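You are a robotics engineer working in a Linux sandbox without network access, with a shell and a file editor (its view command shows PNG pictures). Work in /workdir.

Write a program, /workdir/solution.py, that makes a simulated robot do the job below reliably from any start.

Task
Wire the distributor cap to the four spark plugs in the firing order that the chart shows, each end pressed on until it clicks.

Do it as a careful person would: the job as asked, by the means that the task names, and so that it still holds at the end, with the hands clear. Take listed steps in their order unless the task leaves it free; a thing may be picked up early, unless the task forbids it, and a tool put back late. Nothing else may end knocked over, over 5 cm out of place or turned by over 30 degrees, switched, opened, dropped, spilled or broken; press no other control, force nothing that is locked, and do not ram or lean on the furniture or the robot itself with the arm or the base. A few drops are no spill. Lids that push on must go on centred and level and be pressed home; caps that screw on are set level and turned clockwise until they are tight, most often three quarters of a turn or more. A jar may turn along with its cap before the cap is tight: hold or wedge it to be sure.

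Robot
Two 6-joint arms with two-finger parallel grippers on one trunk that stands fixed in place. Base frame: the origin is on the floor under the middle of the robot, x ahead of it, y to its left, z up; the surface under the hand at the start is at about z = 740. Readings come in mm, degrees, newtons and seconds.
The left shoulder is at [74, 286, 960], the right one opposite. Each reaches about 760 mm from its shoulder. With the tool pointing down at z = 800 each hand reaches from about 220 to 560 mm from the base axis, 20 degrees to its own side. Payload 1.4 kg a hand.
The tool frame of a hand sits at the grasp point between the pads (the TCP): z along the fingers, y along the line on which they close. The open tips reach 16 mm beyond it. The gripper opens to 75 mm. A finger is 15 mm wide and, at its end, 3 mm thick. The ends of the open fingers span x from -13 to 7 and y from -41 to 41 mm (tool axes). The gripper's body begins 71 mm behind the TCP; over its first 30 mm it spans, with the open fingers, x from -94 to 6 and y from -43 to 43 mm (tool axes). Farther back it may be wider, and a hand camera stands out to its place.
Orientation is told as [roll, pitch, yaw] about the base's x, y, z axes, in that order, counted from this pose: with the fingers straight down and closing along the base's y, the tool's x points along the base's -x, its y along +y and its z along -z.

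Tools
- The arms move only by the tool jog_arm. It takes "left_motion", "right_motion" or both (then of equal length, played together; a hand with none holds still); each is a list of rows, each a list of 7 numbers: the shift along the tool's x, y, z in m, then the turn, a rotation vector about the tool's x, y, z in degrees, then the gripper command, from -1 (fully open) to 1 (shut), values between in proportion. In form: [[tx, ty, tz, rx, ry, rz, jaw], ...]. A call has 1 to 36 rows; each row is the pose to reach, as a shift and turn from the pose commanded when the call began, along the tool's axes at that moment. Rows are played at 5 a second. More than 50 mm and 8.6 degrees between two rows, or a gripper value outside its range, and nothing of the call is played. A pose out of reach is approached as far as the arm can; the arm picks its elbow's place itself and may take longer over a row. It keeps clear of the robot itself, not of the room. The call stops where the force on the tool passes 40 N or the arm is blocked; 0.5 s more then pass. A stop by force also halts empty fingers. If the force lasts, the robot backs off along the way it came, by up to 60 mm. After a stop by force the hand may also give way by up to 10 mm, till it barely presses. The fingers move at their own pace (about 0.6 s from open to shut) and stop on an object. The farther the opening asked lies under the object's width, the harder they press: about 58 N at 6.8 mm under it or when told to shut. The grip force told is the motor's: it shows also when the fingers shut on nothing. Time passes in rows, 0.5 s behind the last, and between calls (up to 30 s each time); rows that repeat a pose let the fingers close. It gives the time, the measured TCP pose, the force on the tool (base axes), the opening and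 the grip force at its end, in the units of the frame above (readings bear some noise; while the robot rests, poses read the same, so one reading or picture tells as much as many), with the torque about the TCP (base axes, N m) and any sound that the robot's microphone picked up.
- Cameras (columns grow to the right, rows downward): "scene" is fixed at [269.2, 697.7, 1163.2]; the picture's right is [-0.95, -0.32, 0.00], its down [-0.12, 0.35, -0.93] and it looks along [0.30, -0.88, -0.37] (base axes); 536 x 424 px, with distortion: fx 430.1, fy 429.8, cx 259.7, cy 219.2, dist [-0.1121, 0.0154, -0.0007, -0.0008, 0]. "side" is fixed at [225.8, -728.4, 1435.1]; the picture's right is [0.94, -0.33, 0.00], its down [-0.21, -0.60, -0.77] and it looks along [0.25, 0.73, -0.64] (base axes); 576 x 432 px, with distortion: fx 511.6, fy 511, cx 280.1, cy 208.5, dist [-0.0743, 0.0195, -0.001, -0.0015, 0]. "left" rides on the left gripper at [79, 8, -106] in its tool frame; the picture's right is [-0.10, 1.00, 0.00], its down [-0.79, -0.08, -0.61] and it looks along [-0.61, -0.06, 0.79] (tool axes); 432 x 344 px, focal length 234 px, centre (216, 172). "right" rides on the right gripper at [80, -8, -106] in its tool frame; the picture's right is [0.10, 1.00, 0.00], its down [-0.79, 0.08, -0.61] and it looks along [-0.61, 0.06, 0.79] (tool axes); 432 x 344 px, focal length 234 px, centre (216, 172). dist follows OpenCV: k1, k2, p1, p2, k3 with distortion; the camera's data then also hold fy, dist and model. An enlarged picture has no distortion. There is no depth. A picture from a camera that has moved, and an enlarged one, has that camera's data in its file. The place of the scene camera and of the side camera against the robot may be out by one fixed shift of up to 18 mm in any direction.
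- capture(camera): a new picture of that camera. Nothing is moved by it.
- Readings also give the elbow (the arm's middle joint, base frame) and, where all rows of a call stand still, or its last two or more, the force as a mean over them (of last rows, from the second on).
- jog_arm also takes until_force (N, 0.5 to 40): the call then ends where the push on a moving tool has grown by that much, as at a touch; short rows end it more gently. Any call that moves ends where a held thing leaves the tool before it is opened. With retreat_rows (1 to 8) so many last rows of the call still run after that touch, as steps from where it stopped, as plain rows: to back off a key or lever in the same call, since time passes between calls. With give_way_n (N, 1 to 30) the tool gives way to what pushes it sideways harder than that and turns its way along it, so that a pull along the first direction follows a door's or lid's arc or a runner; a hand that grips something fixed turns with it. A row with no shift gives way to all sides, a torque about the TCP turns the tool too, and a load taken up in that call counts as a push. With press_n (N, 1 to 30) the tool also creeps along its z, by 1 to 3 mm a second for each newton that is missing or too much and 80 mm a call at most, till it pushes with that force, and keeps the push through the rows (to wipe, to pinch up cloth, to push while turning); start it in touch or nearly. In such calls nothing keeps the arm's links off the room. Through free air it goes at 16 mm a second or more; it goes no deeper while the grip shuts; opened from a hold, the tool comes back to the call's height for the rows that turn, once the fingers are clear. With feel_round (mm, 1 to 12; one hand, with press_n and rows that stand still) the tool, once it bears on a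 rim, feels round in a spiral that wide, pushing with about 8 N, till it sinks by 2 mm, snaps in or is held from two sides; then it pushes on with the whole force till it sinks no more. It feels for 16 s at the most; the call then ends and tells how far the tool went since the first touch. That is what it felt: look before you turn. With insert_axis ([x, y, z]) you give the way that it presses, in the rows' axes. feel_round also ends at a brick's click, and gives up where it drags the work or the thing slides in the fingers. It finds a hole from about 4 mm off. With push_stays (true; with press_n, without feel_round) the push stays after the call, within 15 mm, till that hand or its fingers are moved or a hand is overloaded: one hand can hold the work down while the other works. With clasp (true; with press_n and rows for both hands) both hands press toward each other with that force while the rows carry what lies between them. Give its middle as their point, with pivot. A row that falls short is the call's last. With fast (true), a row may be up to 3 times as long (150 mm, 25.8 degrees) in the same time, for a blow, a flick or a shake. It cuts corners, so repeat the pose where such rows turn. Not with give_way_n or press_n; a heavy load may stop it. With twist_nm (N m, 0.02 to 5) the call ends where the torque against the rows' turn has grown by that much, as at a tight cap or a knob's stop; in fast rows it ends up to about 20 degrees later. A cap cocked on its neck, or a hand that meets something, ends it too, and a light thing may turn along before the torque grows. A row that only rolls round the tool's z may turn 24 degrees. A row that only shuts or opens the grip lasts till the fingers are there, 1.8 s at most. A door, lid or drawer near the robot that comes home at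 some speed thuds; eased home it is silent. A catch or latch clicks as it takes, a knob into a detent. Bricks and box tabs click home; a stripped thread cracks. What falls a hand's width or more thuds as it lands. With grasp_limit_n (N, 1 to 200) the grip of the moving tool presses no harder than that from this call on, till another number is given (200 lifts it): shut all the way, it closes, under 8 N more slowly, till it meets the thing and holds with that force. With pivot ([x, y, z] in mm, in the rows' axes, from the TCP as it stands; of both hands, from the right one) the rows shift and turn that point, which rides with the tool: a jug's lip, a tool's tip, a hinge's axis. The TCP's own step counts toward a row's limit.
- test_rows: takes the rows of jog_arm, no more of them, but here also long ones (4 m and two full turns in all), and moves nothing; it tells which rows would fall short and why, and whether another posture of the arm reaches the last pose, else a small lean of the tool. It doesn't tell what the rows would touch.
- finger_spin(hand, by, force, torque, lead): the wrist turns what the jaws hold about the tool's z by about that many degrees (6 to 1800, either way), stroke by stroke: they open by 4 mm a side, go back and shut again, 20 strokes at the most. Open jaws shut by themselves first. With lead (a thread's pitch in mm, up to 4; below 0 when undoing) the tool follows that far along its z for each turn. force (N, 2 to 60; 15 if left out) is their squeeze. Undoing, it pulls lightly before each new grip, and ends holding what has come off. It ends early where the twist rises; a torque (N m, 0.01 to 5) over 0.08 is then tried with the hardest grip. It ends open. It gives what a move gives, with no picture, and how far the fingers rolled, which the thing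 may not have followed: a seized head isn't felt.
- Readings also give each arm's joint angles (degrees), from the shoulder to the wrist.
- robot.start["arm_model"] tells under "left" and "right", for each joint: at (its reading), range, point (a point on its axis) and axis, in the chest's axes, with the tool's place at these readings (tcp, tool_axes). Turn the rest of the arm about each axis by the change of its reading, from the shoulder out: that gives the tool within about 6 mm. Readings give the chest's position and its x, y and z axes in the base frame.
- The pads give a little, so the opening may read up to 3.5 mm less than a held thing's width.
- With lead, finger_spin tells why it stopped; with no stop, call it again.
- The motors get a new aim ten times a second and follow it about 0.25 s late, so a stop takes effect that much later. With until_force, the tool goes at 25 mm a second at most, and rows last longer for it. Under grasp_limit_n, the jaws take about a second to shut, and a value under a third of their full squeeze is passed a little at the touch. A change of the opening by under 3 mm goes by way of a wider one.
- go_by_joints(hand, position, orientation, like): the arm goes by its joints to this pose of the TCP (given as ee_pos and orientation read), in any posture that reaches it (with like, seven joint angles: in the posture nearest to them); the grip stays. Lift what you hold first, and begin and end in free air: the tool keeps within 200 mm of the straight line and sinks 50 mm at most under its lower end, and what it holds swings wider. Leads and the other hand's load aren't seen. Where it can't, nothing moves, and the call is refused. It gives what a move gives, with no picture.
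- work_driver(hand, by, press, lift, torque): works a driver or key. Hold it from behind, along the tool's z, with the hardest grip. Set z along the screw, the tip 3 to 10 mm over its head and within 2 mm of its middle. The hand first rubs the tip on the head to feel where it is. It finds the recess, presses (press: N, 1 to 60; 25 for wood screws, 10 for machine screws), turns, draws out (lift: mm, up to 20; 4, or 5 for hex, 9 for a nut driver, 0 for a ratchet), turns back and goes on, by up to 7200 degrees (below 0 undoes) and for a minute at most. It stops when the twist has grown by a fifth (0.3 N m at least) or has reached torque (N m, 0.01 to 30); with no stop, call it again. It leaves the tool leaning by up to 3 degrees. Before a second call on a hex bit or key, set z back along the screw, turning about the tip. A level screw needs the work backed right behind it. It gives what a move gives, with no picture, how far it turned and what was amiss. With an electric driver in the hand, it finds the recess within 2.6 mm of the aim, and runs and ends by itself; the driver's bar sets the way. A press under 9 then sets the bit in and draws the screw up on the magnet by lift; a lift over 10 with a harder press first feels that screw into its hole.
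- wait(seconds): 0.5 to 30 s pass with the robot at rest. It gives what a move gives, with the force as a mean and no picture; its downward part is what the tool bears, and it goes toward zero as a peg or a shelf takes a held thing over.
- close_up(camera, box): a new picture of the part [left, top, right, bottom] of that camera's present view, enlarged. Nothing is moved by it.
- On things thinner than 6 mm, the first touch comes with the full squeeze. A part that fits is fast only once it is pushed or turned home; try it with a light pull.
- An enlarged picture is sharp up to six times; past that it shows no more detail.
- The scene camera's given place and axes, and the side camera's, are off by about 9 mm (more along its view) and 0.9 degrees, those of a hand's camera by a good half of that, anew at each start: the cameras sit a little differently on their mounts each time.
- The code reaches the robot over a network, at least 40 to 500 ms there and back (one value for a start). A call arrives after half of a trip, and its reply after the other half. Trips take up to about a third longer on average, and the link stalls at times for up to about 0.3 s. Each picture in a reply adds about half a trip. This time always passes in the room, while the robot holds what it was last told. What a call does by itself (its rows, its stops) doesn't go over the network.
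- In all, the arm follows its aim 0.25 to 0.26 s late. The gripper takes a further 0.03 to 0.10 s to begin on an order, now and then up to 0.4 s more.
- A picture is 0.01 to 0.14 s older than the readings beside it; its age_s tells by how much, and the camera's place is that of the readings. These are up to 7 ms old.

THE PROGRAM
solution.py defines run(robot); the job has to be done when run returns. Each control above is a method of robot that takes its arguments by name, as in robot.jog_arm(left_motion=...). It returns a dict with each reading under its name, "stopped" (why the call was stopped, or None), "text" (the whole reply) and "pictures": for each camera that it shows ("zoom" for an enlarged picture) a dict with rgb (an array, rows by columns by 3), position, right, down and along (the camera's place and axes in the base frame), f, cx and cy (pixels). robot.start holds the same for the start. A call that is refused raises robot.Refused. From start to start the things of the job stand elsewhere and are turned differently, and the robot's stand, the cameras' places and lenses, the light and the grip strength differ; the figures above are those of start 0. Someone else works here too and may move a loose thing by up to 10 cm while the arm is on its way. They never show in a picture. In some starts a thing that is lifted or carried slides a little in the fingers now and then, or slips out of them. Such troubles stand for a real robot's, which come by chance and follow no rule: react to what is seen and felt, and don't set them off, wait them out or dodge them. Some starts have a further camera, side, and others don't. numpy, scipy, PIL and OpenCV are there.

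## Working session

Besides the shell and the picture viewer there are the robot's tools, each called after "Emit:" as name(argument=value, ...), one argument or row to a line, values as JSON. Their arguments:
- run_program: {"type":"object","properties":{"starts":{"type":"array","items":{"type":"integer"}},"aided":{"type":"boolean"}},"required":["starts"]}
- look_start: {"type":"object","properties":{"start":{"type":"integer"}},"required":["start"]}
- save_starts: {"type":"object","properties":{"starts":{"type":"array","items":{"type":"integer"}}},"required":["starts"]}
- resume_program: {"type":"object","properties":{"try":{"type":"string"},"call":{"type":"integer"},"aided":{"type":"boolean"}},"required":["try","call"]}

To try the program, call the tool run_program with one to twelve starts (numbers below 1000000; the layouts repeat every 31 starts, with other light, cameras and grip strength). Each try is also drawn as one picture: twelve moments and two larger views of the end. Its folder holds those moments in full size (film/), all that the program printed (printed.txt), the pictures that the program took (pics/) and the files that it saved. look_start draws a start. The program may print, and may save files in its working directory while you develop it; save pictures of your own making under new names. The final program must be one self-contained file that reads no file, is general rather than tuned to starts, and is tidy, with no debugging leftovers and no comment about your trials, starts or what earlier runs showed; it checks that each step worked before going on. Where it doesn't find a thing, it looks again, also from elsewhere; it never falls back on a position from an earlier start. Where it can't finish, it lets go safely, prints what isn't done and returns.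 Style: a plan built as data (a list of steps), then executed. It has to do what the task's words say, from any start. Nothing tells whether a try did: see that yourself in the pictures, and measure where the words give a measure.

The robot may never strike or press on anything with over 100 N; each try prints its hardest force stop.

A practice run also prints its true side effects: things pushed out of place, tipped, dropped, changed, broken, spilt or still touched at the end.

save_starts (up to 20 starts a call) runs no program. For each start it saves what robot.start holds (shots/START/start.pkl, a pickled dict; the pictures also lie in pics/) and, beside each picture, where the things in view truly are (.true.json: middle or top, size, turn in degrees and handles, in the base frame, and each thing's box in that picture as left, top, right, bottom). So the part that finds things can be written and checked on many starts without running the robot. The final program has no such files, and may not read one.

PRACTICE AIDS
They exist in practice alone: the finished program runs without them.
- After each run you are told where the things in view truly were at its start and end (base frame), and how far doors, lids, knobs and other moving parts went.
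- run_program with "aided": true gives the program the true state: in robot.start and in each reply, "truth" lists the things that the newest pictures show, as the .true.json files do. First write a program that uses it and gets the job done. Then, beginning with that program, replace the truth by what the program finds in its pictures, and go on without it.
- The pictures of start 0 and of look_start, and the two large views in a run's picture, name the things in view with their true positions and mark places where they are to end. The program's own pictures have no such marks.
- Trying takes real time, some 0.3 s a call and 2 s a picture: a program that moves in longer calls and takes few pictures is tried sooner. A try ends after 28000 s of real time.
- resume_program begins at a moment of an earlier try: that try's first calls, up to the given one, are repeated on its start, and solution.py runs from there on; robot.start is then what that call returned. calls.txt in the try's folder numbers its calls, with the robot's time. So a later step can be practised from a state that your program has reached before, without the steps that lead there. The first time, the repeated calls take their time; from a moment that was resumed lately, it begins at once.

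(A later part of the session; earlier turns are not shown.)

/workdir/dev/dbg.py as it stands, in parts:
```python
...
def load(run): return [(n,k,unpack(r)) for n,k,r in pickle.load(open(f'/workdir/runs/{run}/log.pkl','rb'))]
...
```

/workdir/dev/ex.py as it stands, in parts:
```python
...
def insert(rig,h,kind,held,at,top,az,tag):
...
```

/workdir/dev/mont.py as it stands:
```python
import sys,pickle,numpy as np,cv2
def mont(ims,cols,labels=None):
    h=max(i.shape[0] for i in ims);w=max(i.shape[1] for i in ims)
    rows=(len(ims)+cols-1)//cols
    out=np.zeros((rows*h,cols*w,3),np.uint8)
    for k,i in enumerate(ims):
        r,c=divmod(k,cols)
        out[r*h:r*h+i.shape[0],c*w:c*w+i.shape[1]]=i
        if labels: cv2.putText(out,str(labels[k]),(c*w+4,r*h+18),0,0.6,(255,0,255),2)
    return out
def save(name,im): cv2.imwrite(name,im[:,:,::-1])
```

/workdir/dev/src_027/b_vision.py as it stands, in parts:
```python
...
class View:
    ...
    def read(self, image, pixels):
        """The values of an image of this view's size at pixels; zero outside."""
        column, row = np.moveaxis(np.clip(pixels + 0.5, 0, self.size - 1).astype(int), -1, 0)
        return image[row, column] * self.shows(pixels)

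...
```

```bash
cd /workdir; export OMP_NUM_THREADS=1; python3 - <<'E'
import sys;sys.path.insert(0,'dev')
from dbg import *
L=pickle.load(open('runs/027_start113/log.pkl','rb'))
for i,(n,k,r) in enumerate(L):
    if i>=168 and 'truth' in r:
        T=[t for t in r['truth'] if t['name'].startswith('orange') and abs(t['centre'][0]-368)<10 and abs(t['centre'][1]+142)<10]
        print(i,n,r.get('heard'),[(t['centre'],t['tilt'],t['yaw']) for t in T])
print(L[177][2]['text'])
print(L[176][2]['text'])
print([t for t in L[-2][2].get('truth',[])])
E
```

```text
168 close_up None [([369.0, -144.0, 870.0], 6, -23.0)]
169 jog_arm None [([369.0, -144.0, 870.0], 6, -23.0)]
170 jog_arm None [([367.0, -143.0, 850.0], 3, -24.0)]
171 capture None [([367.0, -143.0, 850.0], 3, -24.0)]
172 close_up None [([367.0, -143.0, 850.0], 3, -24.0)]
173 jog_arm None [([366.0, -144.0, 837.0], 4, -24.0)]
174 jog_arm snap [([366.0, -144.0, 837.0], 4, -24.0)]
175 jog_arm None [([366.0, -144.0, 837.0], 4, -24.0)]
176 jog_arm None [([367.0, -142.0, 825.0], 3, -23.0)]
177 jog_arm snap [([367.0, -142.0, 826.0], 3, -23.0)]
178 jog_arm None [([368.0, -142.0, 826.0], 5, -24.0)]
179 jog_arm None [([368.0, -142.0, 826.0], 5, -24.0)]
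180 jog_arm None [([368.0, -142.0, 826.0], 5, -24.0)]
181 jog_arm None [([368.0, -142.0, 826.0], 5, -24.0)]
182 jog_arm None [([368.0, -142.0, 826.0], 5, -24.0)]
183 jog_arm None [([368.0, -142.0, 826.0], 5, -24.0)]
184 capture None [([368.0, -142.0, 826.0], 5, -24.0)]
185 capture None [([368.0, -142.0, 826.0], 5, -24.0)]
186 jog_arm None [([368.0, -142.0, 826.0], 5, -24.0)]
187 capture None [([368.0, -142.0, 826.0], 5, -24.0)]
188 capture None [([368.0, -142.0, 826.0], 5, -24.0)]
189 jog_arm None [([368.0, -142.0, 826.0], 5, -24.0)]
190 capture None [([368.0, -142.0, 826.0], 5, -24.0)]
191 jog_arm None [([368.0, -142.0, 826.0], 5, -24.0)]
192 jog_arm None [([368.0, -142.0, 826.0], 5, -24.0)]
193 close_up None [([368.0, -142.0, 826.0], 5, -24.0)]
194 jog_arm None [([368.0, -142.0, 826.0], 5, -24.0)]
195 jog_arm None [([368.0, -142.0, 826.0], 5, -24.0)]
196 jog_arm None [([368.0, -142.0, 826.0], 5, -24.0)]
197 jog_arm None [([368.0, -142.0, 826.0], 5, -24.0)]
198 jog_arm None [([368.0, -142.0, 826.0], 5, -24.0)]
199 jog_arm None [([368.0, -142.0, 826.0], 5, -24.0)]
200 jog_arm None [([368.0, -142.0, 826.0], 5, -24.0)]
201 jog_arm None [([368.0, -142.0, 826.0], 5, -24.0)]
202 wait None [([368.0, -142.0, 826.0], 5, -24.0)]
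203 capture None [([368.0, -142.0, 826.0], 5, -24.0)]
204 capture None [([368.0, -142.0, 826.0], 5, -24.0)]
205 jog_arm None [([368.0, -142.0, 826.0], 5, -24.0)]
206 close_up None [([368.0, -142.0, 826.0], 5, -24.0)]
207 jog_arm None [([368.0, -142.0, 826.0], 5, -24.0)]
208 close_up None [([368.0, -142.0, 826.0], 5, -24.0)]
209 jog_arm None [([368.0, -142.0, 826.0], 5, -24.0)]
210 close_up None [([368.0, -142.0, 826.0], 5, -24.0)]
211 jog_arm None [([368.0, -142.0, 826.0], 5, -24.0)]
212 jog_arm None [([368.0, -142.0, 826.0], 5, -24.0)]
213 jog_arm None [([368.0, -142.0, 826.0], 5, -24.0)]
214 jog_arm None [([368.0, -142.0, 826.0], 5, -24.0)]
215 jog_arm None [([368.0, -142.0, 826.0], 5, -24.0)]
216 capture None [([368.0, -142.0, 826.0], 5, -24.0)]
217 close_up None [([368.0, -142.0, 826.0], 5, -24.0)]
218 capture None [([368.0, -142.0, 826.0], 5, -24.0)]
219 close_up None [([368.0, -142.0, 826.0], 5, -24.0)]
220 jog_arm None [([368.0, -142.0, 826.0], 5, -24.0)]
221 capture None [([368.0, -142.0, 826.0], 5, -24.0)]
222 close_up None [([368.0, -142.0, 826.0], 5, -24.0)]
223 jog_arm None [([368.0, -142.0, 826.0], 5, -24.0)]
224 jog_arm None [([368.0, -142.0, 826.0], 5, -24.0)]
225 capture None [([368.0, -142.0, 826.0], 5, -24.0)]
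226 close_up None [([368.0, -142.0, 826.0], 5, -24.0)]
227 jog_arm None [([369.0, -142.0, 826.0], 5, -24.0)]
228 jog_arm snap [([369.0, -142.0, 826.0], 5, -24.0)]
229 jog_arm None [([369.0, -142.0, 826.0], 5, -24.0)]
230 jog_arm snap [([369.0, -142.0, 826.0], 5, -24.0)]
231 jog_arm None [([369.0, -142.0, 826.0], 5, -24.0)]
232 jog_arm None [([369.0, -142.0, 826.0], 5, -24.0)]
233 jog_arm None [([369.0, -142.0, 826.0], 5, -24.0)]
234 jog_arm None [([369.0, -142.0, 826.0], 5, -24.0)]
235 jog_arm None [([369.0, -142.0, 826.0], 5, -24.0)]
236 jog_arm None [([369.0, -142.0, 826.0], 5, -24.0)]
237 jog_arm None [([369.0, -142.0, 826.0], 5, -24.0)]
time: 273.3
left_ee_pos: [524.1, -38.1, 893.8]
left_orientation: [9.1, -74.8, -97.7]
left_force: [-0.7, 0.7, -0.4]
left_torque: [0.07, -0.06, 0.02]
left_width: 15.2
left_gripper_force: 52.6
left_joint angles: [22.4, 46.7, 0.0, 85.8, -9.2, 28.2, -32.6]
left_elbow: [256.0, 219.0, 1141.0]
right_ee_pos: [359.5, -143.3, 842.2]
right_orientation: [-19.8, -68.2, 71.5]
right_force: [5.0, 2.2, -1.0]
right_torque: [0.04, -0.03, 0.04]
right_width: 16.7
right_gripper_force: 53.0
right_joint angles: [14.3, 13.6, 0.0, 165.9, -64.7, 56.6, -21.9]
right_elbow: [139.9, -280.1, 1217.1]
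right joints allow a turn about the tool's z of: [140.0, -60.0]
chest position: [0.1, 0.1, 959.9]
chest axes: [[1.0, 0.0, -0.0001], [0.0, 1.0, -0.0001], [0.0001, 0.0001, 1.0]]
heard: snap
stops so far: 2
time: 271.8
left_ee_pos: [524.2, -38.2, 893.7]
left_orientation: [9.2, -74.8, -97.8]
left_force: [-1.2, 1.1, -0.3]
left_mean force: [-0.66, 0.41, 0.35]
left_torque: [0.1, -0.1, 0.04]
left_width: 15.2
left_gripper_force: 52.5
left_joint angles: [22.4, 46.7, 0.0, 85.8, -9.2, 28.2, -32.6]
left_elbow: [256.0, 219.0, 1141.0]
right_ee_pos: [352.8, -142.3, 835.0]
right_orientation: [-16.2, -67.6, 68.5]
right_force: [5.2, 5.6, 9.6]
right_mean force: [4.56, 5.26, 11.23]
right_torque: [0.2, -0.11, 0.04]
right_width: 16.7
right_gripper_force: 53.3
right_joint angles: [14.7, 14.8, 0.0, 166.4, -65.2, 56.5, -21.7]
right_elbow: [145.0, -278.1, 1215.0]
right joints allow a turn about the tool's z of: [10.0, -40.0]
chest position: [0.0, 0.2, 959.9]
chest axes: [[1.0, 0.0, 0.0], [0.0, 1.0, -0.0002], [0.0, 0.0002, 1.0]]
stops so far: 2
[{'name': 'ignition lead', 'centre': [406.0, -34.0, 942.0], 'corners': [[478.0, -87.0, 904.0], [368.0, 12.0, 845.0], [366.0, -28.0, 972.0], [478.0, -87.0, 904.0]], 'top_z': 998.0}, {'name': 'black lead end', 'centre': [478.0, -87.0, 883.0], 'size': [17.0, 17.0, 47.0], 'yaw': -173.0, 'tilt': 3, 'foot_top_z': [859.0, 907.0]}, {'name': 'orange lead end', 'centre': [368.0, 12.0, 824.0], 'size': [18.0, 18.0, 46.0], 'yaw': -127.0, 'tilt': 3, 'foot_top_z': [800.0, 847.0]}, {'name': 'ignition lead', 'centre': [409.0, -78.0, 945.0], 'corners': [[479.0, -42.0, 904.0], [478.0, -41.0, 912.0], [366.0, -92.0, 853.0], [375.0, -106.0, 969.0]], 'top_z': 1003.0}, {'name': 'black lead end', 'centre': [479.0, -42.0, 883.0], 'size': [17.0, 17.0, 47.0], 'yaw': -162.0, 'tilt': 0,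 'foot_top_z': [859.0, 906.0]}, {'name': 'orange lead end', 'centre': [367.0, -91.0, 824.0], 'size': [18.0, 18.0, 46.0], 'yaw': -96.0, 'tilt': 1, 'foot_top_z': [801.0, 847.0]}, {'name': 'ignition lead', 'centre': [435.0, -61.0, 941.0], 'corners': [[524.0, -90.0, 904.0], [370.0, -39.0, 846.0], [370.0, -39.0, 846.0], [524.0, -90.0, 904.0]], 'top_z': 999.0}, {'name': 'black lead end', 'centre': [524.0, -88.0, 883.0], 'size': [17.0, 17.0, 47.0], 'yaw': -3.0, 'tilt': 3, 'foot_top_z': [859.0, 907.0]}, {'name': 'orange lead end', 'centre': [369.0, -39.0, 824.0], 'size': [18.0, 18.0, 46.0], 'yaw': 35.0, 'tilt': 5, 'foot_top_z': [800.0, 848.0]}, {'name': 'ignition lead', 'centre': [438.0, -93.0, 939.0], 'corners': [[524.0, -43.0, 904.0], [524.0, -43.0, 904.0], [369.0, -142.0, 846.0], [369.0, -142.0, 846.0]], 'top_z': 986.0}, {'name': 'black lead end', 'centre': [524.0, -42.0, 883.0], 'size': [17.0, 17.0, 47.0], 'yaw': -105.0, 'tilt': 3, 'foot_top_z': [859.0, 907.0]}, {'name': 'orange lead end', 'centre': [369.0, -142.0, 826.0], 'size': [18.0, 18.0, 46.0], 'yaw': -24.0, 'tilt': 5, 'foot_top_z': [801.0, 850.0]}, {'name': 'firing order chart', 'centre': [747.0, -30.0, 873.0], 'size': [420.0, 193.0, 265.0], 'yaw': -93.0, 'tilt': 0, 'foot_top_z': [740.0, 1005.0]}]
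```

View /workdir/runs/027_start113/film.png

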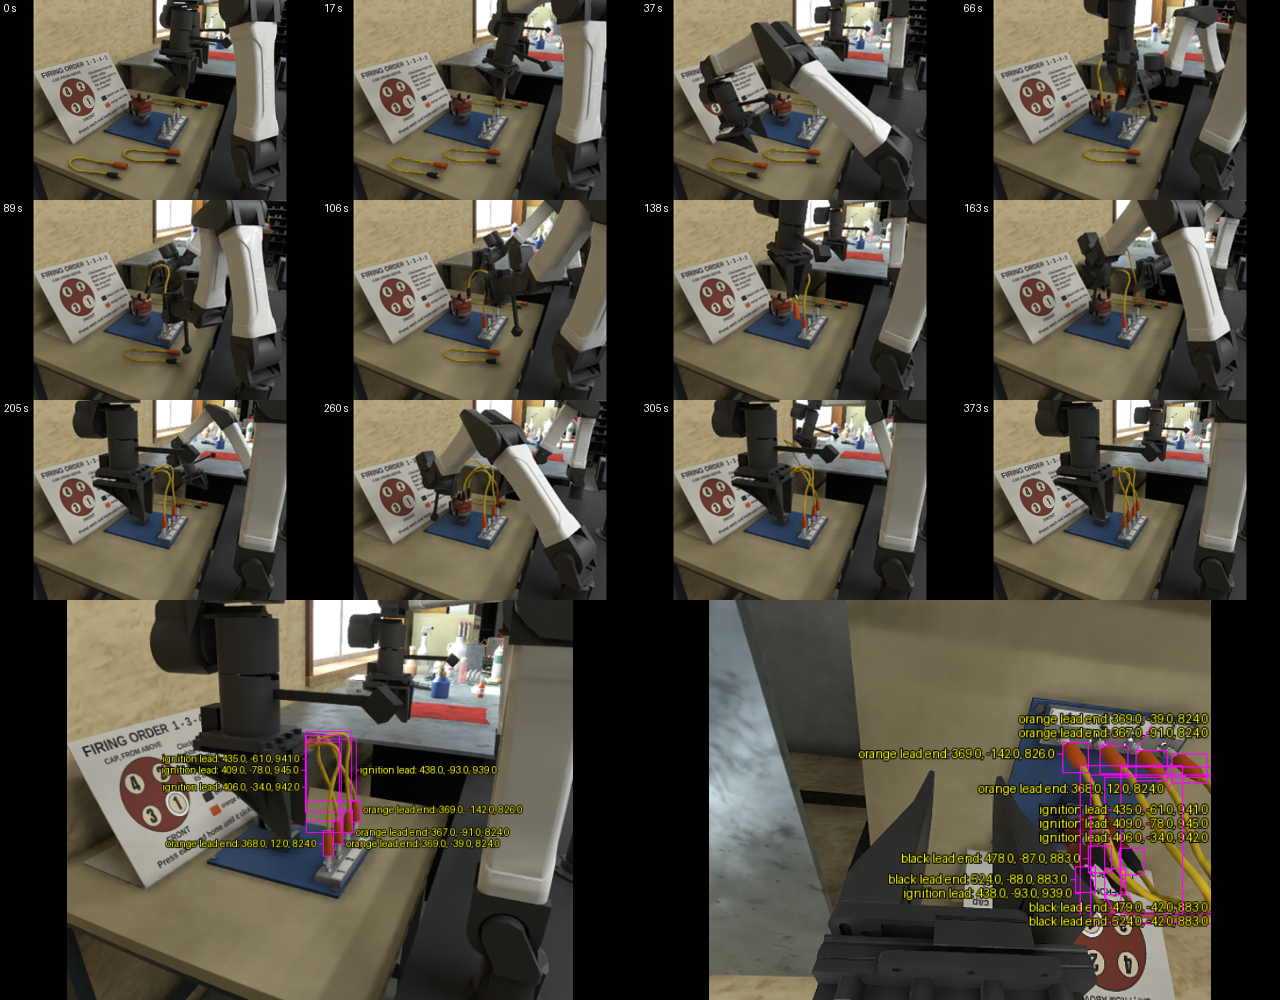

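```bash
cd /workdir; export OMP_NUM_THREADS=1; cat > dev/t46.py <<'E'
import sys,glob,re,pickle
import numpy as np
from collections import Counter
C=Counter()
for d in sorted(sum([glob.glob(f'/workdir/runs/{p}_*') for p in sys.argv[1:]],[])):
    try: L=pickle.load(open(d+'/log.pkl','rb'))
    except Exception: continue
    N=open(d+'/notes.txt').read().split('\n')
    bd=[l for l in N if '  board [' in l][-1];bx,by=map(float,re.findall(r'-?[\d.]+',bd.split('board')[1])[:2])
    cur=None
    T={1:(-23,-23),3:(-23,23),4:(23,23),2:(23,-23)}
    for l in N:
        m=re.match(r"\[(\d+)\] == press \((\d), '(\w+)'",l)
        if m: cur=(int(m[1]),int(m[2]),m[3])
        m=re.match(r"\[(\d+)\]   SEATED (\w+) (.*)",l)
        if m and cur:
            a,c,kind=cur;b=int(m[1]);p=np.array(T[c] if kind=='black' else (-135.2,130-52*c))+(bx,by)
            def z(i):
                ts=[t for t in L[i][2].get('truth',[]) if t['name'].startswith(kind) and np.hypot(*(np.array(t['centre'][:2])-p))<18]
                return (int(ts[0]['centre'][2])-(883 if kind=='black' else 824)) if ts else None
            seq=[(z(i),'S' if 'snap' in L[i][2].get('heard','') else '') for i in range(max(a+1,b-3),b+1)]
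            fin=[z(i) for i in range(b,len(L)) if z(i) is not None][-1:]
            key=(kind,' '.join(f'{x}{s}' for x,s in seq[-2:]),str(fin));C[key]+=1
            if fin and fin[0]>=1: print(d[-12:],c,kind,seq,fin,m[3])
for k,v in sorted(C.items()):print(k,v)
E
python3 dev/t46.py 023 024 025 027
```

```text
/023_start11 3 black [(1, ''), (1, ''), (1, 'S'), (1, '')] [1] [  1.1  -2.3 -12.1]
/023_start11 2 orange [(2, ''), (2, ''), (1, 'S'), (1, '')] [1] [  0.5  -1.4 -17.7]
/023_start13 2 orange [(0, 'S'), (0, '')] [1] [ -0.6  -2.7 -19.1]
/025_start42 1 orange [(1, 'S'), (1, '')] [1] [  0.7  -0.8 -18.5]
/025_start70 1 black [(None, 'S'), (None, '')] [211] [  1.4   0.1 -12.6]
/025_start70 4 black [(None, 'S'), (None, '')] [45] [  2.2  -1.1 -11.7]
027_start108 2 orange [(1, 'S'), (1, '')] [1] [  1.2   1.8 -18.7]
027_start113 4 orange [(1, ''), (2, 'S')] [2] [  2.    0.4 -18.8]
/027_start97 3 black [(1, 'S'), (1, '')] [1] [ -1.3   1.1 -12.1]
('black', '-1S -1', '[0]') 24
('black', '-1S 0', '[0]') 47
('black', '0S 0', '[0]') 83
('black', '1 0S', '[0]') 1
('black', '1S 1', '[1]') 2
('black', 'NoneS 0', '[0]') 2
('black', 'NoneS None', '[0]') 1
('black', 'NoneS None', '[211]') 1
('black', 'NoneS None', '[45]') 1
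('black', 'NoneS None', '[]') 13
('orange', '-1S -1', '[0]') 2
('orange', '-1S 0', '[0]') 3
('orange', '0S 0', '[0]') 149
('orange', '0S 0', '[1]') 1
('orange', '1 2S', '[2]') 1
('orange', '1S 1', '[1]') 3
('orange', 'NoneS None', '[0]') 1
('orange', 'NoneS None', '[]') 15
```

```bash
cd /workdir; sed -n '/== pick_up (4/,/== share (4/p' runs/027_start119/notes.txt | cut -c1-220; echo; sed -n '/== share (4/,/== carry (4/p' runs/027_start107/notes.txt | cut -c1-260
```

```text
[131] == pick_up (4,) t 200.4
[131]   minimise [-3. -4.  0.  0. -0. -1.  1. -1. -1.  1.  0. -1.] cost 1.38 -> 0.01 1.4s
[133]   ends black [([-71.0, -163.0, 8.0], 0.77), ([-125.0, 216.0, 7.0], 0.85)]
[133]   ends orange []
[134]   ends black []
[134]   ends orange [([-54.0, -207.0, 7.0], 0.81)]
[136]   ends black [([-125.0, 217.0, 7.0], 0.83)]
[136]   ends orange [([-101.0, 169.0, 6.0], 1.0)]
[137]   ends black [([-62.0, -165.0, 8.0], 0.8)]
[137]   ends orange [([-56.0, -205.0, 8.0], 0.62)]
[137]   chose right orange [ -53.9 -207.3    7. ] heading 10 cost 2.2
[139]   ends orange []
[139] TROUBLE pick_up (4,) the orange end is no longer where it was seen
[139] == recover () t 213.6
[140]   !! short ('1', 'joint 4 at its end (1 is at the shoulder)', '7.0') {'left_motion': 3, 'right_motion': 3}
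[140] == pick_up (4,) t 214.9
[141]   !! short ('3', 'joint 4 at its end (1 is at the shoulder)', '12.0') {'left_motion': 11, 'right_motion': 11}
[141] TROUBLE pick_up (4,) joint 4 at its end (1 is at the shoulder)
[141] == recover () t 216.2
[142]   !! short ('1', 'joint 4 at its end (1 is at the shoulder)', '7.0') {'left_motion': 2, 'right_motion': 2}
[142] == pick_up (4,) t 217.2
[144]   ends black [([-128.0, 214.0, 8.0], 0.87), ([-70.0, -166.0, 7.0], 0.59)]
[144]   ends orange [([-60.0, -203.0, 9.0], 0.62)]
[145]   ends black [([-63.0, -168.0, 7.0], 0.83)]
[145]   ends orange [([-52.0, -207.0, 7.0], 0.86)]
[147]   ends black [([-124.0, 217.0, 6.0], 0.84)]
[147]   ends orange [([-100.0, 168.0, 6.0], 1.0)]
[148]   ends black [([-63.0, -167.0, 8.0], 0.81)]
[148]   ends orange [([-55.0, -206.0, 8.0], 0.67)]
[148]   chose right orange [ -52.1 -206.9    7.1] heading 10 cost 2.2
[150]   ends orange [([-36.0, -203.0, 17.0], 0.91)]
[150]   room [17.  10.5]
[154]   locate look_closely 0.99 step [  4.7   0.5 -14.4   0.    1.3   0. ] at [ 482.2 -277.2  752.9] axis [0.98, 0.17, -0.0]
[158]   shut right orange middle in tool [ 0.4 -2.4 10. ]
[159]   width 16.6 slant 84
[161] == share (4,) t 241.9

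[147] == share (4,) t 219.8
[147]   minimise [-199.  309.  288.   51.  -35.   81.   69.] cost 353.01 -> 0.15 0.8s
[147]   minimise [-199.  309.  288.   51.  -35.   81.   69.] cost 353.01 -> 0.15 0.7s
[148]   minimise [ -5.  -0.  -3.   1.   2.  -1.   6. -10. -10.  -4.  -4.  -1.] cost 30.23 -> 0.08 1.6s
[150]   expect [342.  164.9 939.2] [0.28, -0.32, 0.91] true [('b', [304.0, 246.0, 1033.0], 51), ('o', [378.0, 251.0, 950.0], 27)]
[151]   locate find_hanging_end 1.0 step [-1.5 -0.4  3.5  3.2  2.4  0. ] at [396.1 228.8 944.5] axis [0.45, -0.2, 0.87]
[152]   locate find_hanging_end 0.93 step [-1.8  2.2  1.5 -0.  -2.  -0. ] at [393.9 241.9 954.9] axis [0.07, -0.59, 0.8]
[152]   tri [386.5 233.1 954.2] [0.43, -0.19, 0.88] tilt 28 miss 6.4
[152]   found [386.5 233.1 954.2] [0.43, -0.19, 0.88]
[152]   minimise [-207.  350.  294.   54.  -18.  106.   72.] cost 41.83 -> 12.66 0.6s
[152] TROUBLE share (4,) there is no room to take the hanging end
[152] == recover () t 231.6
[153]   minimise [ 2. -6. -7. -3. -2.  0.] cost 6.46 -> 0.03 1.0s
[155] == pick_up (4,) t 241.0
[155] == share (4,) t 241.0
[155]   minimise [-207.  237.  307.   38.  -76.  158.   71.] cost 1616.76 -> 0.54 0.7s
[155]   minimise [-207.  237.  307.   38.  -76.  158.   71.] cost 1616.76 -> 0.54 0.9s
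[156]   minimise [  2.  -5.   3.  -2.  -1.   2.   6. -21.  -3.  -4.  -6.   6.] cost 34.95 -> 0.17 1.6s
[158]   expect [276.4  94.8 984.7] [-0.01, -0.37, 0.93] true [('b', [293.0, 168.0, 1053.0], 38), ('o', [348.0, 132.0, 994.0], 23)]
[159]   locate find_hanging_end 0.94 step [-36.1   2.4   3.3  -0.8  -0.9  -0. ] at [355.2 115.4 992.3] axis [0.25, -0.36, 0.9]
[160]   locate find_hanging_end 0.55 step [ 17.1 -13.3   3.2  -3.2   2.3   0. ] at [ 368.8  152.7 1013.6] axis [0.17, -0.45, 0.88]
[160]   tri [353.2 119.8 995.2] [0.22, -0.32, 0.92] tilt 23 miss 18.1
[160]   found [353.2 119.8 995.2] [0.22, -0.32, 0.92]
[160]   minimise [-242.  232.  291.   37.  -87.  155.   72.] cost 126.77 -> 1.25 0.6s
[162]   expect [316.9 112.6 979.8] [0.16, -0.35, 0.92] true [('b', [265.0, 169.0, 1038.0], 37), ('o', [312.0, 123.0, 979.0], 23)]
[164]   locate find_hanging_end 0.94 step [ -1.3 -20.4  -5.4   3.4   0.5  -0. ] at [318.3 117.4 984.4] axis [0.25, -0.16, 0.95]
[164]   found [318.3 117.4 984.4] [0.13, -0.44, 0.89]
[164]   minimise [-248.  230.  291.   37.  -86.  156.   71.] cost 0.79 -> 0.67 0.6s
[166]   locate look_closely 0.94 step [ 3.7 -4.3  0.6 -0.6 -0.6  0. ] at [315.3 112.7 983.2] axis [0.14, -0.43, 0.89]
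[168]   locate look_closely 0.91 step [ 0.8 -0.9 -0.  -1.7 -1.7  0. ] at [314.7 111.8 982.8] axis [0.16, -0.39, 0.91]
[170]   locate look_closely 0.81 step [-0.7 -0.1 -0.  -0.9 -0.8  0. ] at [314.3 112.3 983. ] axis [0.17, -0.38, 0.91]
[170]   shut right orange middle in tool [-0.1  0.  -0.5]
[171]   width 16.8 slant 72
[171] == carry (4,) t 268.3
```

```bash
cd /workdir; grep -n -B12 -A6 "TROUBLE" runs/027_start114/notes.txt | cut -c1-220; echo; grep -n -B12 -A6 "TROUBLE" runs/027_start109/notes.txt | cut -c1-220; grep -l forced runs/*/notes.txt
```

```text
178-[158]   shut left black middle in tool [ 3.   0.2 -0.9]
179-[159]   width 15.1 slant 74
180-[159] == carry (4,) t 245.5
181-[159]   minimise [ -9. -11.   3.  -5.  -2.  -1.   4.   2.  -4.  -6.   1.   2.] cost 33.42 -> 0.1 1.4s
182-[163] == line_up (4, 'black') t 255.7
183-[165]   sight left Shape True 0.56 [ 0.8 -1.4 -1.3  0.4  0.2  0.1]
184-[165]   locate line_up 0.68 step [ 0.3 -0.5  0.2 -0.2  0.3  0. ] at [ 530.2 -136.2  922.3] axis [-0.0, -0.01, 1.0]
185-[165]   held [ 2.7 -0.5 -0.6] slant 74 tip [-0.  -1.1 29.9] true ([524.0, -143.0, 922.0], 0) bearing -86
186-[165] == line_up (4, 'orange') t 255.7
187-[167]   sight right Shape True 0.72 [ 0.1 -0.9  0.1 -0.1 -0.  -0.1]
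188-[167]   locate line_up 0.71 step [-1.  -0.  -0.3 -1.   1.4 -0. ] at [ 376.9 -240.6  872.2] axis [-0.0, 0.03, 1.0]
189-[167]   held [ 0.2 -0.   9.3] slant 80 tip [ 0.5 -3.6 29.6] true ([370.0, -245.0, 874.0], 2) bearing 48
190:[167] TROUBLE line_up (4, 'orange') the orange end sits badly between the fingers
191-[167] == recover () t 255.7
192-[171] == pick_up (4,) t 264.6
193-[171] == share (4,) t 264.6
194-[175]   minimise [-195.  309.  285.   52.  -36.   76.   68.] cost 315.06 -> 0.11 0.8s
195-[175]   minimise [-195.  309.  285.   52.  -36.   76.   68.] cost 315.06 -> 0.11 0.8s
196-[175]   minimise [-0. -2. -2. -1.  1.  1.] cost 2.43 -> 0.0 1.1s

259-[218]   shut right black middle in tool [ 2.2  1.  -1.3]
260-[219]   width 15.5 slant 75
261-[219] == carry (2,) t 317.9
262-[219]   minimise [ -2. -15. -10.   0.   2.  -0.   2.  -7.  -6.   0.   4.   2.] cost 36.63 -> 0.12 1.6s
263-[223] == line_up (2, 'black') t 329.6
264-[225]   sight right Shape True 0.73 [-0.7  0.4 -0.5  0.2 -0.3  0.1]
265-[225]   locate line_up 0.65 step [ 1.   0.3  1.9 -0.8 -0.4  0. ] at [527.  -77.2 920.2] axis [-0.02, -0.01, 1.0]
266-[225]   held [ 0.2  0.3 -0.9] slant 74 tip [ 1.3  2.7 25.9] true ([525.0, -42.0, 883.0], 1) bearing 86
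267-[225] == line_up (2, 'orange') t 329.6
268-[227]   sight left Shape True 0.5 [-0.2  0.3 -0.2 -0.2  0.1 -0.1]
269-[227]   locate line_up 0.77 step [ 1.2  0.1 -4.3  0.2  3.1 -0. ] at [373.1 -38.2 870.3] axis [0.02, -0.03, 1.0]
270-[227]   held [ 4.4  0.1 12.3] slant 82 tip [ 5.6 -1.1 26.1] true ([368.0, -42.0, 870.0], 2) bearing -48
271:[227] TROUBLE line_up (2, 'orange') the orange end sits badly between the fingers
272-[227] == recover () t 329.6
273-[231] == pick_up (2,) t 337.7
274-[231] == share (2,) t 337.7
275-[235]   minimise [-193.   73.  294.   50.   42.  -77.   68.] cost 282.76 -> 0.18 0.8s
276-[235]   minimise [-193.   73.  294.   50.   42.  -77.   68.] cost 282.76 -> 0.18 0.8s
277-[235]   minimise [ 1. -4. -3. -2. -1.  0.] cost 12.35 -> 0.01 1.2s
runs/021_start0/notes.txt
runs/021_start11/notes.txt
```

```bash
cd /workdir; export OMP_NUM_THREADS=1; python3 - <<'E'
import sys;sys.path.insert(0,'dev')
from dbg import *
L=pickle.load(open('runs/027_start119/log.pkl','rb'))
print(L[0][2]['arm_model']['right']['range'])
for i in range(137,144):
    n,k,r=L[i]
    print(i,n,r.get('left_joint angles'),r.get('right_joint angles'),r.get('right_ee_pos'),[l for l in r['text'].split('\n') if 'reach' in l])
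E
grep -h "short" runs/02[3-7]*/notes.txt | sed 's/.*short//' | awk '{$NF="";print}' | cut -c1-70 | sed "s/'[0-9.]*')/)/" | sort | uniq -c | sort -rn | head -30; grep -n -A12 forced runs/021_start0/notes.txt | cut -c1-150 | head -60
```

```text
[[-148.0, 173.0], [-88.0, 118.0], [0.0, 0.0], [2.0, 175.0], [-88.0, 88.0], [2.0, 178.0], [-118.0, 118.0]]
137 capture None None None []
138 jog_arm [-0.6, 0.6, 0.0, 95.7, 80.9, 89.8, 3.5] [4.4, 67.9, 0.0, 34.7, 77.5, 89.6, -7.4] [531.4, -268.2, 823.7] []
139 capture None None None []
140 jog_arm [-0.6, 0.6, 0.0, 95.7, 80.9, 89.8, 3.5] [4.4, 68.9, 0.0, 32.2, 76.6, 89.5, -7.5] [543.3, -267.1, 824.8] ['right hand out of reach, approached as far as the arm can: row 1 (row 1: joint 4 at its end (1 is at the shoulder); short by 7.0 mm and 0.0 degrees)']
141 jog_arm [6.6, 1.0, 0.0, 97.2, 79.5, 89.1, 10.8] [2.7, 53.3, 0.0, 45.7, 81.7, 89.7, -6.9] [496.2, -283.8, 899.0] ['right hand out of reach, approached as far as the arm can: row 3 (row 3: joint 4 at its end (1 is at the shoulder); short by 12.0 mm and 1.0 degrees)']
142 jog_arm [6.6, 1.0, 0.0, 97.2, 79.5, 89.1, 10.8] [2.7, 52.6, 0.0, 46.1, 82.0, 89.7, -6.9] [493.8, -284.1, 902.7] ['right hand out of reach, approached as far as the arm can: row 1 (row 1: joint 4 at its end (1 is at the shoulder); short by 7.0 mm and 0.0 degrees)']
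143 jog_arm [25.4, 4.9, 0.0, 100.1, 76.3, 86.8, 29.2] [-1.4, 1.0, 0.0, 99.0, 87.3, 89.4, -3.4] [262.0, -305.9, 1007.8] []
      4 ('1', 'the arm is stretched', ) {'right_motion': 2, 'left_motion'
      4 ('1', 'joint 4 at its end (1 is at the shoulder)', ) {'left_motio
      3 ('3', "the arm would meet the robot's body", ) {'left_motion': 
      3 ('1', 'the arm is stretched', ) {'left_motion': 4, 'right_motion'
      2 ('4', "the arm would meet the robot's body", ) {'left_motion': 
      2 ('2', 'the arm would meet the other arm', ) {'right_motion': 
      2 ('2', 'joint 4 at its end (1 is at the shoulder)', ) {'left_moti
      2 ('1', 'the arm would meet the other arm', ) {'left_motion': 
      2 ('1', 'joint 4 at its end (1 is at the shoulder)', ) {'left_moti
      2 ('1', "the arm would meet the robot's body", ) {'right_motion': 6
      1 ('5', "the arm would meet the robot's body", ) {'left_motion': 
      1 ('4', 'the arm would meet the other arm', ) {'right_motion': 
      1 ('4', 'joint 4 at its end (1 is at the shoulder)', ) {'right_moti
      1 ('4', 'joint 4 at its end (1 is at the shoulder)', ) {'right_mot
      1 ('3', 'joint 4 at its end (1 is at the shoulder)', ) {'left_moti
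      1 ('24', "the arm would meet the robot's body", ) {'left_motion': 2
      1 ('2', 'the arm is stretched', ) {'right_motion': 4, 'left_motion
      1 ('2', "the arm would meet the robot's body", ) {'left_motion': 
      1 ('17', "the arm would meet the robot's body", ) {'left_motion': 
      1 ('16', 'joint 4 at its end (1 is at the shoulder)', ) {'right_mo
      1 ('15', 'joint 4 at its end (1 is at the shoulder)', ) {'left_moti
      1 ('15', 'joint 4 at its end (1 is at the shoulder)', ) {'left_mot
      1 ('1', 'the arm would meet the other arm', ) {'right_motion': 
      1 ('1', 'the arm is stretched', ) {'right_motion': 4, 'left_motion'
      1 ('1', 'the arm is stretched', ) {'left_motion': 5, 'right_motion'
      1 ('1', 'the arm is stretched', ) {'left_motion': 4, 'right_motion
      1 ('1', 'the arm is stretched', ) {'left_motion': 3, 'right_motion'
      1 ('1', "the arm would meet the robot's body", ) {'right_motion': 
      1 ('1', "the arm would meet the robot's body", ) {'left_motion': 
      1 
81:[72] TROUBLE press (1, 'orange') forced
82-[72] == recover () t 88.5
83-[75]   !! stopped in row 4 (left hand): the arm was blocked; the commanded pose is now the measured one | heard None | w 16.5 15.6
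84-[76]   !! stopped in row 7 (left hand): the arm was blocked; the commanded pose is now the measured one | heard None | w 16.5 15.6
85-[77]   !! None | heard pop | w 16.5 15.6
86-[80]   !! None | heard pop | w 16.5 15.6
87-[84] == pick_up (1,) t 108.5
88-[84] == share (1,) t 108.5
89-[84] == carry (1,) t 108.5
90-[88] == line_up (1, 'black') t 114.3
91-[90]   sight right Shape True 0.86 [-0.9 -0.1 -0.2  0.2 -0.2  0.2]
92-[90]   locate line_up 0.73 step [ 0.   0.   0.  -0.2  0.3 -0. ] at [523.8 -90.4 916.8] axis [0.0, 0.01, 1.0]
93-[90]   held [-3.4  0.4 -0.2] slant 73 tip [-0.8  0.7 24.8] true ([528.0, -89.0, 920.0], 0) bearing 68
--
345:[285] TROUBLE press (2, 'orange') forced
346-[285] == recover () t 375.7
347-[288]   !! stopped in row 5 (left hand): the arm was blocked; the commanded pose is now the measured one | heard None | w 16.5 15.8
348-[289]   !! None | heard pop | w 16.5 15.8
349-[292]   !! None | heard pop | w 16.5 15.8
350-[296] == pick_up (2,) t 394.1
351-[296] == share (2,) t 394.1
352-[296] == carry (2,) t 394.1
353-[300] == line_up (2, 'black') t 399.9
354-[302]   sight right Shape True 0.63 [-0.5 -0.3  0.6  0.2 -0.3 -0. ]
355-[302]   locate line_up 0.76 step [-0.1  0.  -0.  -0.2  0.1  0. ] at [571.3 -85.7 919.9] axis [-0.0, 0.0, 1.0]
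356-[302]   held [-2.8  0.4  0.4] slant 73 tip [-0.2  0.3 27.3] true ([529.0, -88.0, 883.0], 2) bearing 84
357-[302] == line_up (2, 'orange') t 399.9
```

```bash
cd /workdir; grep -h "heard" runs/02[2-7]*/notes.txt | sed 's/.*heard \([^|]*\)|.*/\1/' | sort | uniq -c; grep -n "heard [^Ns]" runs/02[2-7]*/notes.txt | cut -c1-200; grep -h "TROUBLE" runs/02[3-7]*/notes.txt | sed 's/.*TROUBLE \([a-z_]*\) ([^)]*) /\1: /' | cut -c1-100 | sort | uniq -c | sort -rn
```

```text
    115 None 
     12 pop 
    453 snap 
      2 thud 
runs/022_start1/notes.txt:278:[242]   !! None | heard pop | w 16.4 15.7
runs/022_start1/notes.txt:335:[294]   !! None | heard pop | w 16.4 15.7
runs/022_start1/notes.txt:397:[350]   !! None | heard pop | w 16.4 15.7
runs/022_start1/notes.txt:446:[392]   !! None | heard pop | w 16.4 15.7
runs/022_start1/notes.txt:490:[430]   !! None | heard pop | w 16.4 15.7
runs/022_start1/notes.txt:539:[473]   !! None | heard pop | w 16.4 15.7
runs/022_start1/notes.txt:690:[625]   !! None | heard pop | w 16.4 15.7
runs/022_start1/notes.txt:733:[670]   !! None | heard pop | w 16.4 15.7
runs/022_start1/notes.txt:939:[861]   !! None | heard pop | w 16.4 15.7
runs/022_start1/notes.txt:988:[908]   !! None | heard pop | w 16.4 15.7
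runs/022_start1/notes.txt:1041:[952]   !! None | heard pop | w 16.4 15.4
runs/023_start17/notes.txt:27:[36]   !! stopped in row 8 (left hand): the held thing left the tool; the commanded pose is now the measured one | heard thud | w 0.0 74.9
runs/024_start30/notes.txt:535:[513]   !! None | heard pop | w 15.4 16.3
runs/025_start78/notes.txt:626:[616]   !! None | heard thud | w 34.5 15.3
     26 pick_up: no loose lead was found within reach
     24 enter: the black end did not find its post
     22 press: the black end did not click
      9 enter: the orange end did not find its post
      8 share: there is no room to take the hanging end
      8 share: the orange end is not seen well from close by
      8 pick_up: the orange end is no longer where it was seen
      6 line_up: the board was not recognised from close by
      6 carry: the arm is stretched
      5 share: the black end is not seen well from close by
      5 pick_up: there is no room to grip the orange end
      4 share: the hanging black end did not come between the fingers
      4 line_up: the orange end sits badly in the left hand
      3 share: the hanging orange end did not come between the fingers
      3 share: the hanging black end was not seen
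      3 pick_up: stopped in row 1 (left hand): the held thing left the tool; the commanded pose is now the m
      3 pick_up: joint 4 at its end (1 is at the shoulder)
      3 line_up: the orange end sits badly in the right hand
      2 share: the right hand does not hold the orange end
      2 share: the left hand does not hold the black end
      2 pick_up: there is no room to grip the black end
      2 pick_up: stopped in row 5 (left hand): the held thing left the tool; the commanded pose is now the m
      2 pick_up: stopped in row 1 (right hand): the held thing left the tool; the commanded pose is now the 
      2 pick_up: jog_arm was refused: row 21 steps farther than a row can; nothing moved
      2 line_up: the orange end sits badly between the fingers
      1 share: the arm would meet the robot's body
      1 share: the arm would meet the other arm
      1 rest: joint 4 at its end (1 is at the shoulder)
      1 pick_up: the black end is no longer where it was seen
      1 pick_up: the arm would meet the other arm
      1 pick_up: stopped in row 8 (left hand): the held thing left the tool; the commanded pose is now the m
      1 pick_up: stopped in row 2 (right hand): the force on the tool passed its limit at 40 N (the readings
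      1 enter: the black end sits badly in the right hand
      1 carry: stopped in row 1 (left hand): the held thing left the tool; the commanded pose is now the mea
```

```bash
cd /workdir; grep -n "refused\|carry.*stretched\|rest.*joint 4" runs/02[3-7]*/notes.txt | cut -c1-170; grep -n -B8 -A3 "refused" runs/02[3-7]*/notes.txt | cut -c1-200 | head -40; grep -n -B14 "carry.*stretched" runs/025*/notes.txt | cut -c1-200 | head -40
```

```text
runs/023_start11/notes.txt:321:[268] TROUBLE rest () joint 4 at its end (1 is at the shoulder)
runs/025_start58/notes.txt:368:[309] TROUBLE carry (4,) the arm is stretched
runs/025_start58/notes.txt:413:[342] TROUBLE carry (4,) the arm is stretched
runs/025_start58/notes.txt:459:[376] TROUBLE carry (4,) the arm is stretched
runs/025_start58/notes.txt:503:[410] TROUBLE carry (4,) the arm is stretched
runs/025_start58/notes.txt:548:[442] TROUBLE carry (4,) the arm is stretched
runs/025_start58/notes.txt:593:[474] TROUBLE carry (4,) the arm is stretched
runs/025_start84/notes.txt:88:[81] TROUBLE pick_up (3,) jog_arm was refused: row 21 steps farther than a row can; nothing moved
runs/025_start84/notes.txt:170:[143] TROUBLE pick_up (4,) jog_arm was refused: row 21 steps farther than a row can; nothing moved
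runs/025_start84/notes.txt-80-[76]   ends orange [([-185.0, -302.0, 7.0], 0.96), ([-233.0, -82.0, 7.0], 1.0)]
runs/025_start84/notes.txt-81-[78]   ends black [([-156.0, 319.0, 8.0], 1.0)]
runs/025_start84/notes.txt-82-[78]   ends orange [([-157.0, 271.0, 8.0], 0.79)]
runs/025_start84/notes.txt-83-[79]   ends black []
runs/025_start84/notes.txt-84-[79]   ends orange []
runs/025_start84/notes.txt-85-[79]   chose right orange [-233.   -82.     6.5] heading -7 cost 18.1
runs/025_start84/notes.txt-86-[81]   ends orange [([-230.0, -78.0, 9.0], 0.97)]
runs/025_start84/notes.txt-87-[81]   room [22.5 25. ]
runs/025_start84/notes.txt:88:[81] TROUBLE pick_up (3,) jog_arm was refused: row 21 steps farther than a row can; nothing moved
runs/025_start84/notes.txt-89-[81] == recover () t 121.8
runs/025_start84/notes.txt-90-[82] == pick_up (3,) t 124.3
runs/025_start84/notes.txt-91-[84]   ends black [([-156.0, 317.0, 7.0], 0.85)]
--
runs/025_start84/notes.txt-162-[138]   ends orange [([-233.0, -83.0, 8.0], 0.99)]
runs/025_start84/notes.txt-163-[140]   ends black [([-157.0, 319.0, 9.0], 0.92)]
runs/025_start84/notes.txt-164-[140]   ends orange [([-156.0, 271.0, 8.0], 1.0)]
runs/025_start84/notes.txt-165-[141]   ends black []
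runs/025_start84/notes.txt-166-[141]   ends orange []
runs/025_start84/notes.txt-167-[141]   chose right orange [-232.9  -82.7    7.5] heading -7 cost 18.9
runs/025_start84/notes.txt-168-[143]   ends orange [([-230.0, -79.0, 9.0], 0.97)]
runs/025_start84/notes.txt-169-[143]   room [22.5 25. ]
runs/025_start84/notes.txt:170:[143] TROUBLE pick_up (4,) jog_arm was refused: row 21 steps farther than a row can; nothing moved
runs/025_start84/notes.txt-171-[143] == recover () t 217.5
runs/025_start84/notes.txt-172-[144] == pick_up (4,) t 220.0
runs/025_start84/notes.txt-173-[146]   ends black [([-159.0, 317.0, 7.0], 0.96)]
runs/025_start58/notes.txt-354-[295]   force [  0.  -0. -24.] 317
runs/025_start58/notes.txt-355-[296]   !! stopped in row 8 (left hand): the arm was blocked; the commanded pose is now the measured one | heard None | w 14.8 16.7
runs/025_start58/notes.txt-356-[297]   force [  0.  -0. -24.] 328
runs/025_start58/notes.txt-357-[298]   !! stopped in row 9 (left hand): the arm was blocked; the commanded pose is now the measured one | heard None | w 14.8 16.7
runs/025_start58/notes.txt-358-[299]   force [  0.  -0. -29.] 308
runs/025_start58/notes.txt-359-[300]   !! stopped in row 8 (left hand): the arm was blocked; the commanded pose is now the measured one | heard None | w 14.8 16.7
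runs/025_start58/notes.txt-360-[302]   tip [ 6.3 -1.7 -4.5]
runs/025_start58/notes.txt-361-[302] TROUBLE press (4, 'black') the black end did not click
runs/025_start58/notes.txt-362-[302] == recover () t 490.6
runs/025_start58/notes.txt-363-[308]   !! short ('1', 'the arm is stretched', '9.0') {'right_motion': 4, 'left_motion': 4}
runs/025_start58/notes.txt-364-[308] == pick_up (4,) t 500.4
runs/025_start58/notes.txt-365-[308] == share (4,) t 500.4
runs/025_start58/notes.txt-366-[308] == carry (4,) t 500.4
runs/025_start58/notes.txt-367-[309]   !! short ('1', 'the arm is stretched', '10.0') {'left_motion': 4, 'right_motion': 4}
runs/025_start58/notes.txt:368:[309] TROUBLE carry (4,) the arm is stretched
--
runs/025_start58/notes.txt-399-[328]   force [  0.  -0. -24.] 322
runs/025_start58/notes.txt-400-[329]   !! stopped in row 8 (left hand): the arm was blocked; the commanded pose is now the measured one | heard None | w 14.8 16.7
runs/025_start58/notes.txt-401-[330]   force [  0.  -0. -24.] 332
runs/025_start58/notes.txt-402-[331]   !! stopped in row 9 (left hand): the arm was blocked; the commanded pose is now the measured one | heard None | w 14.8 16.7
runs/025_start58/notes.txt-403-[332]   force [  0.  -0. -29.] 313
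runs/025_start58/notes.txt-404-[333]   !! stopped in row 8 (left hand): the arm was blocked; the commanded pose is now the measured one | heard None | w 14.8 16.7
runs/025_start58/notes.txt-405-[335]   tip [ 1.4  1.6 -1. ]
runs/025_start58/notes.txt-406-[335] TROUBLE press (4, 'black') the black end did not click
runs/025_start58/notes.txt-407-[335] == recover () t 542.7
runs/025_start58/notes.txt-408-[341]   !! short ('1', 'the arm is stretched', '7.0') {'right_motion': 2, 'left_motion': 2}
runs/025_start58/notes.txt-409-[341] == pick_up (4,) t 552.5
runs/025_start58/notes.txt-410-[341] == share (4,) t 552.5
runs/025_start58/notes.txt-411-[341] == carry (4,) t 552.5
runs/025_start58/notes.txt-412-[342]   !! short ('1', 'the arm is stretched', '8.0') {'left_motion': 4, 'right_motion': 4}
runs/025_start58/notes.txt:413:[342] TROUBLE carry (4,) the arm is stretched
--
runs/025_start58/notes.txt-445-[362]   !! stopped in row 8 (left hand): the arm was blocked; the commanded pose is now the measured one | heard None | w 14.8 16.7
runs/025_start58/notes.txt-446-[363]   force [  0.  -0. -24.] 332
runs/025_start58/notes.txt-447-[364]   !! stopped in row 9 (left hand): the arm was blocked; the commanded pose is now the measured one | heard None | w 14.8 16.7
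runs/025_start58/notes.txt-448-[365]   force [  0.  -0. -29.] 313
runs/025_start58/notes.txt-449-[366]   !! stopped in row 8 (left hand): the arm was blocked; the commanded pose is now the measured one | heard None | w 14.8 16.7
runs/025_start58/notes.txt-450-[368]   tip [ 2.8 -0.   3.2]
runs/025_start58/notes.txt-451-[368] TROUBLE press (4, 'black') the black end did not click
runs/025_start58/notes.txt-452-[368] == recover () t 595.4
```

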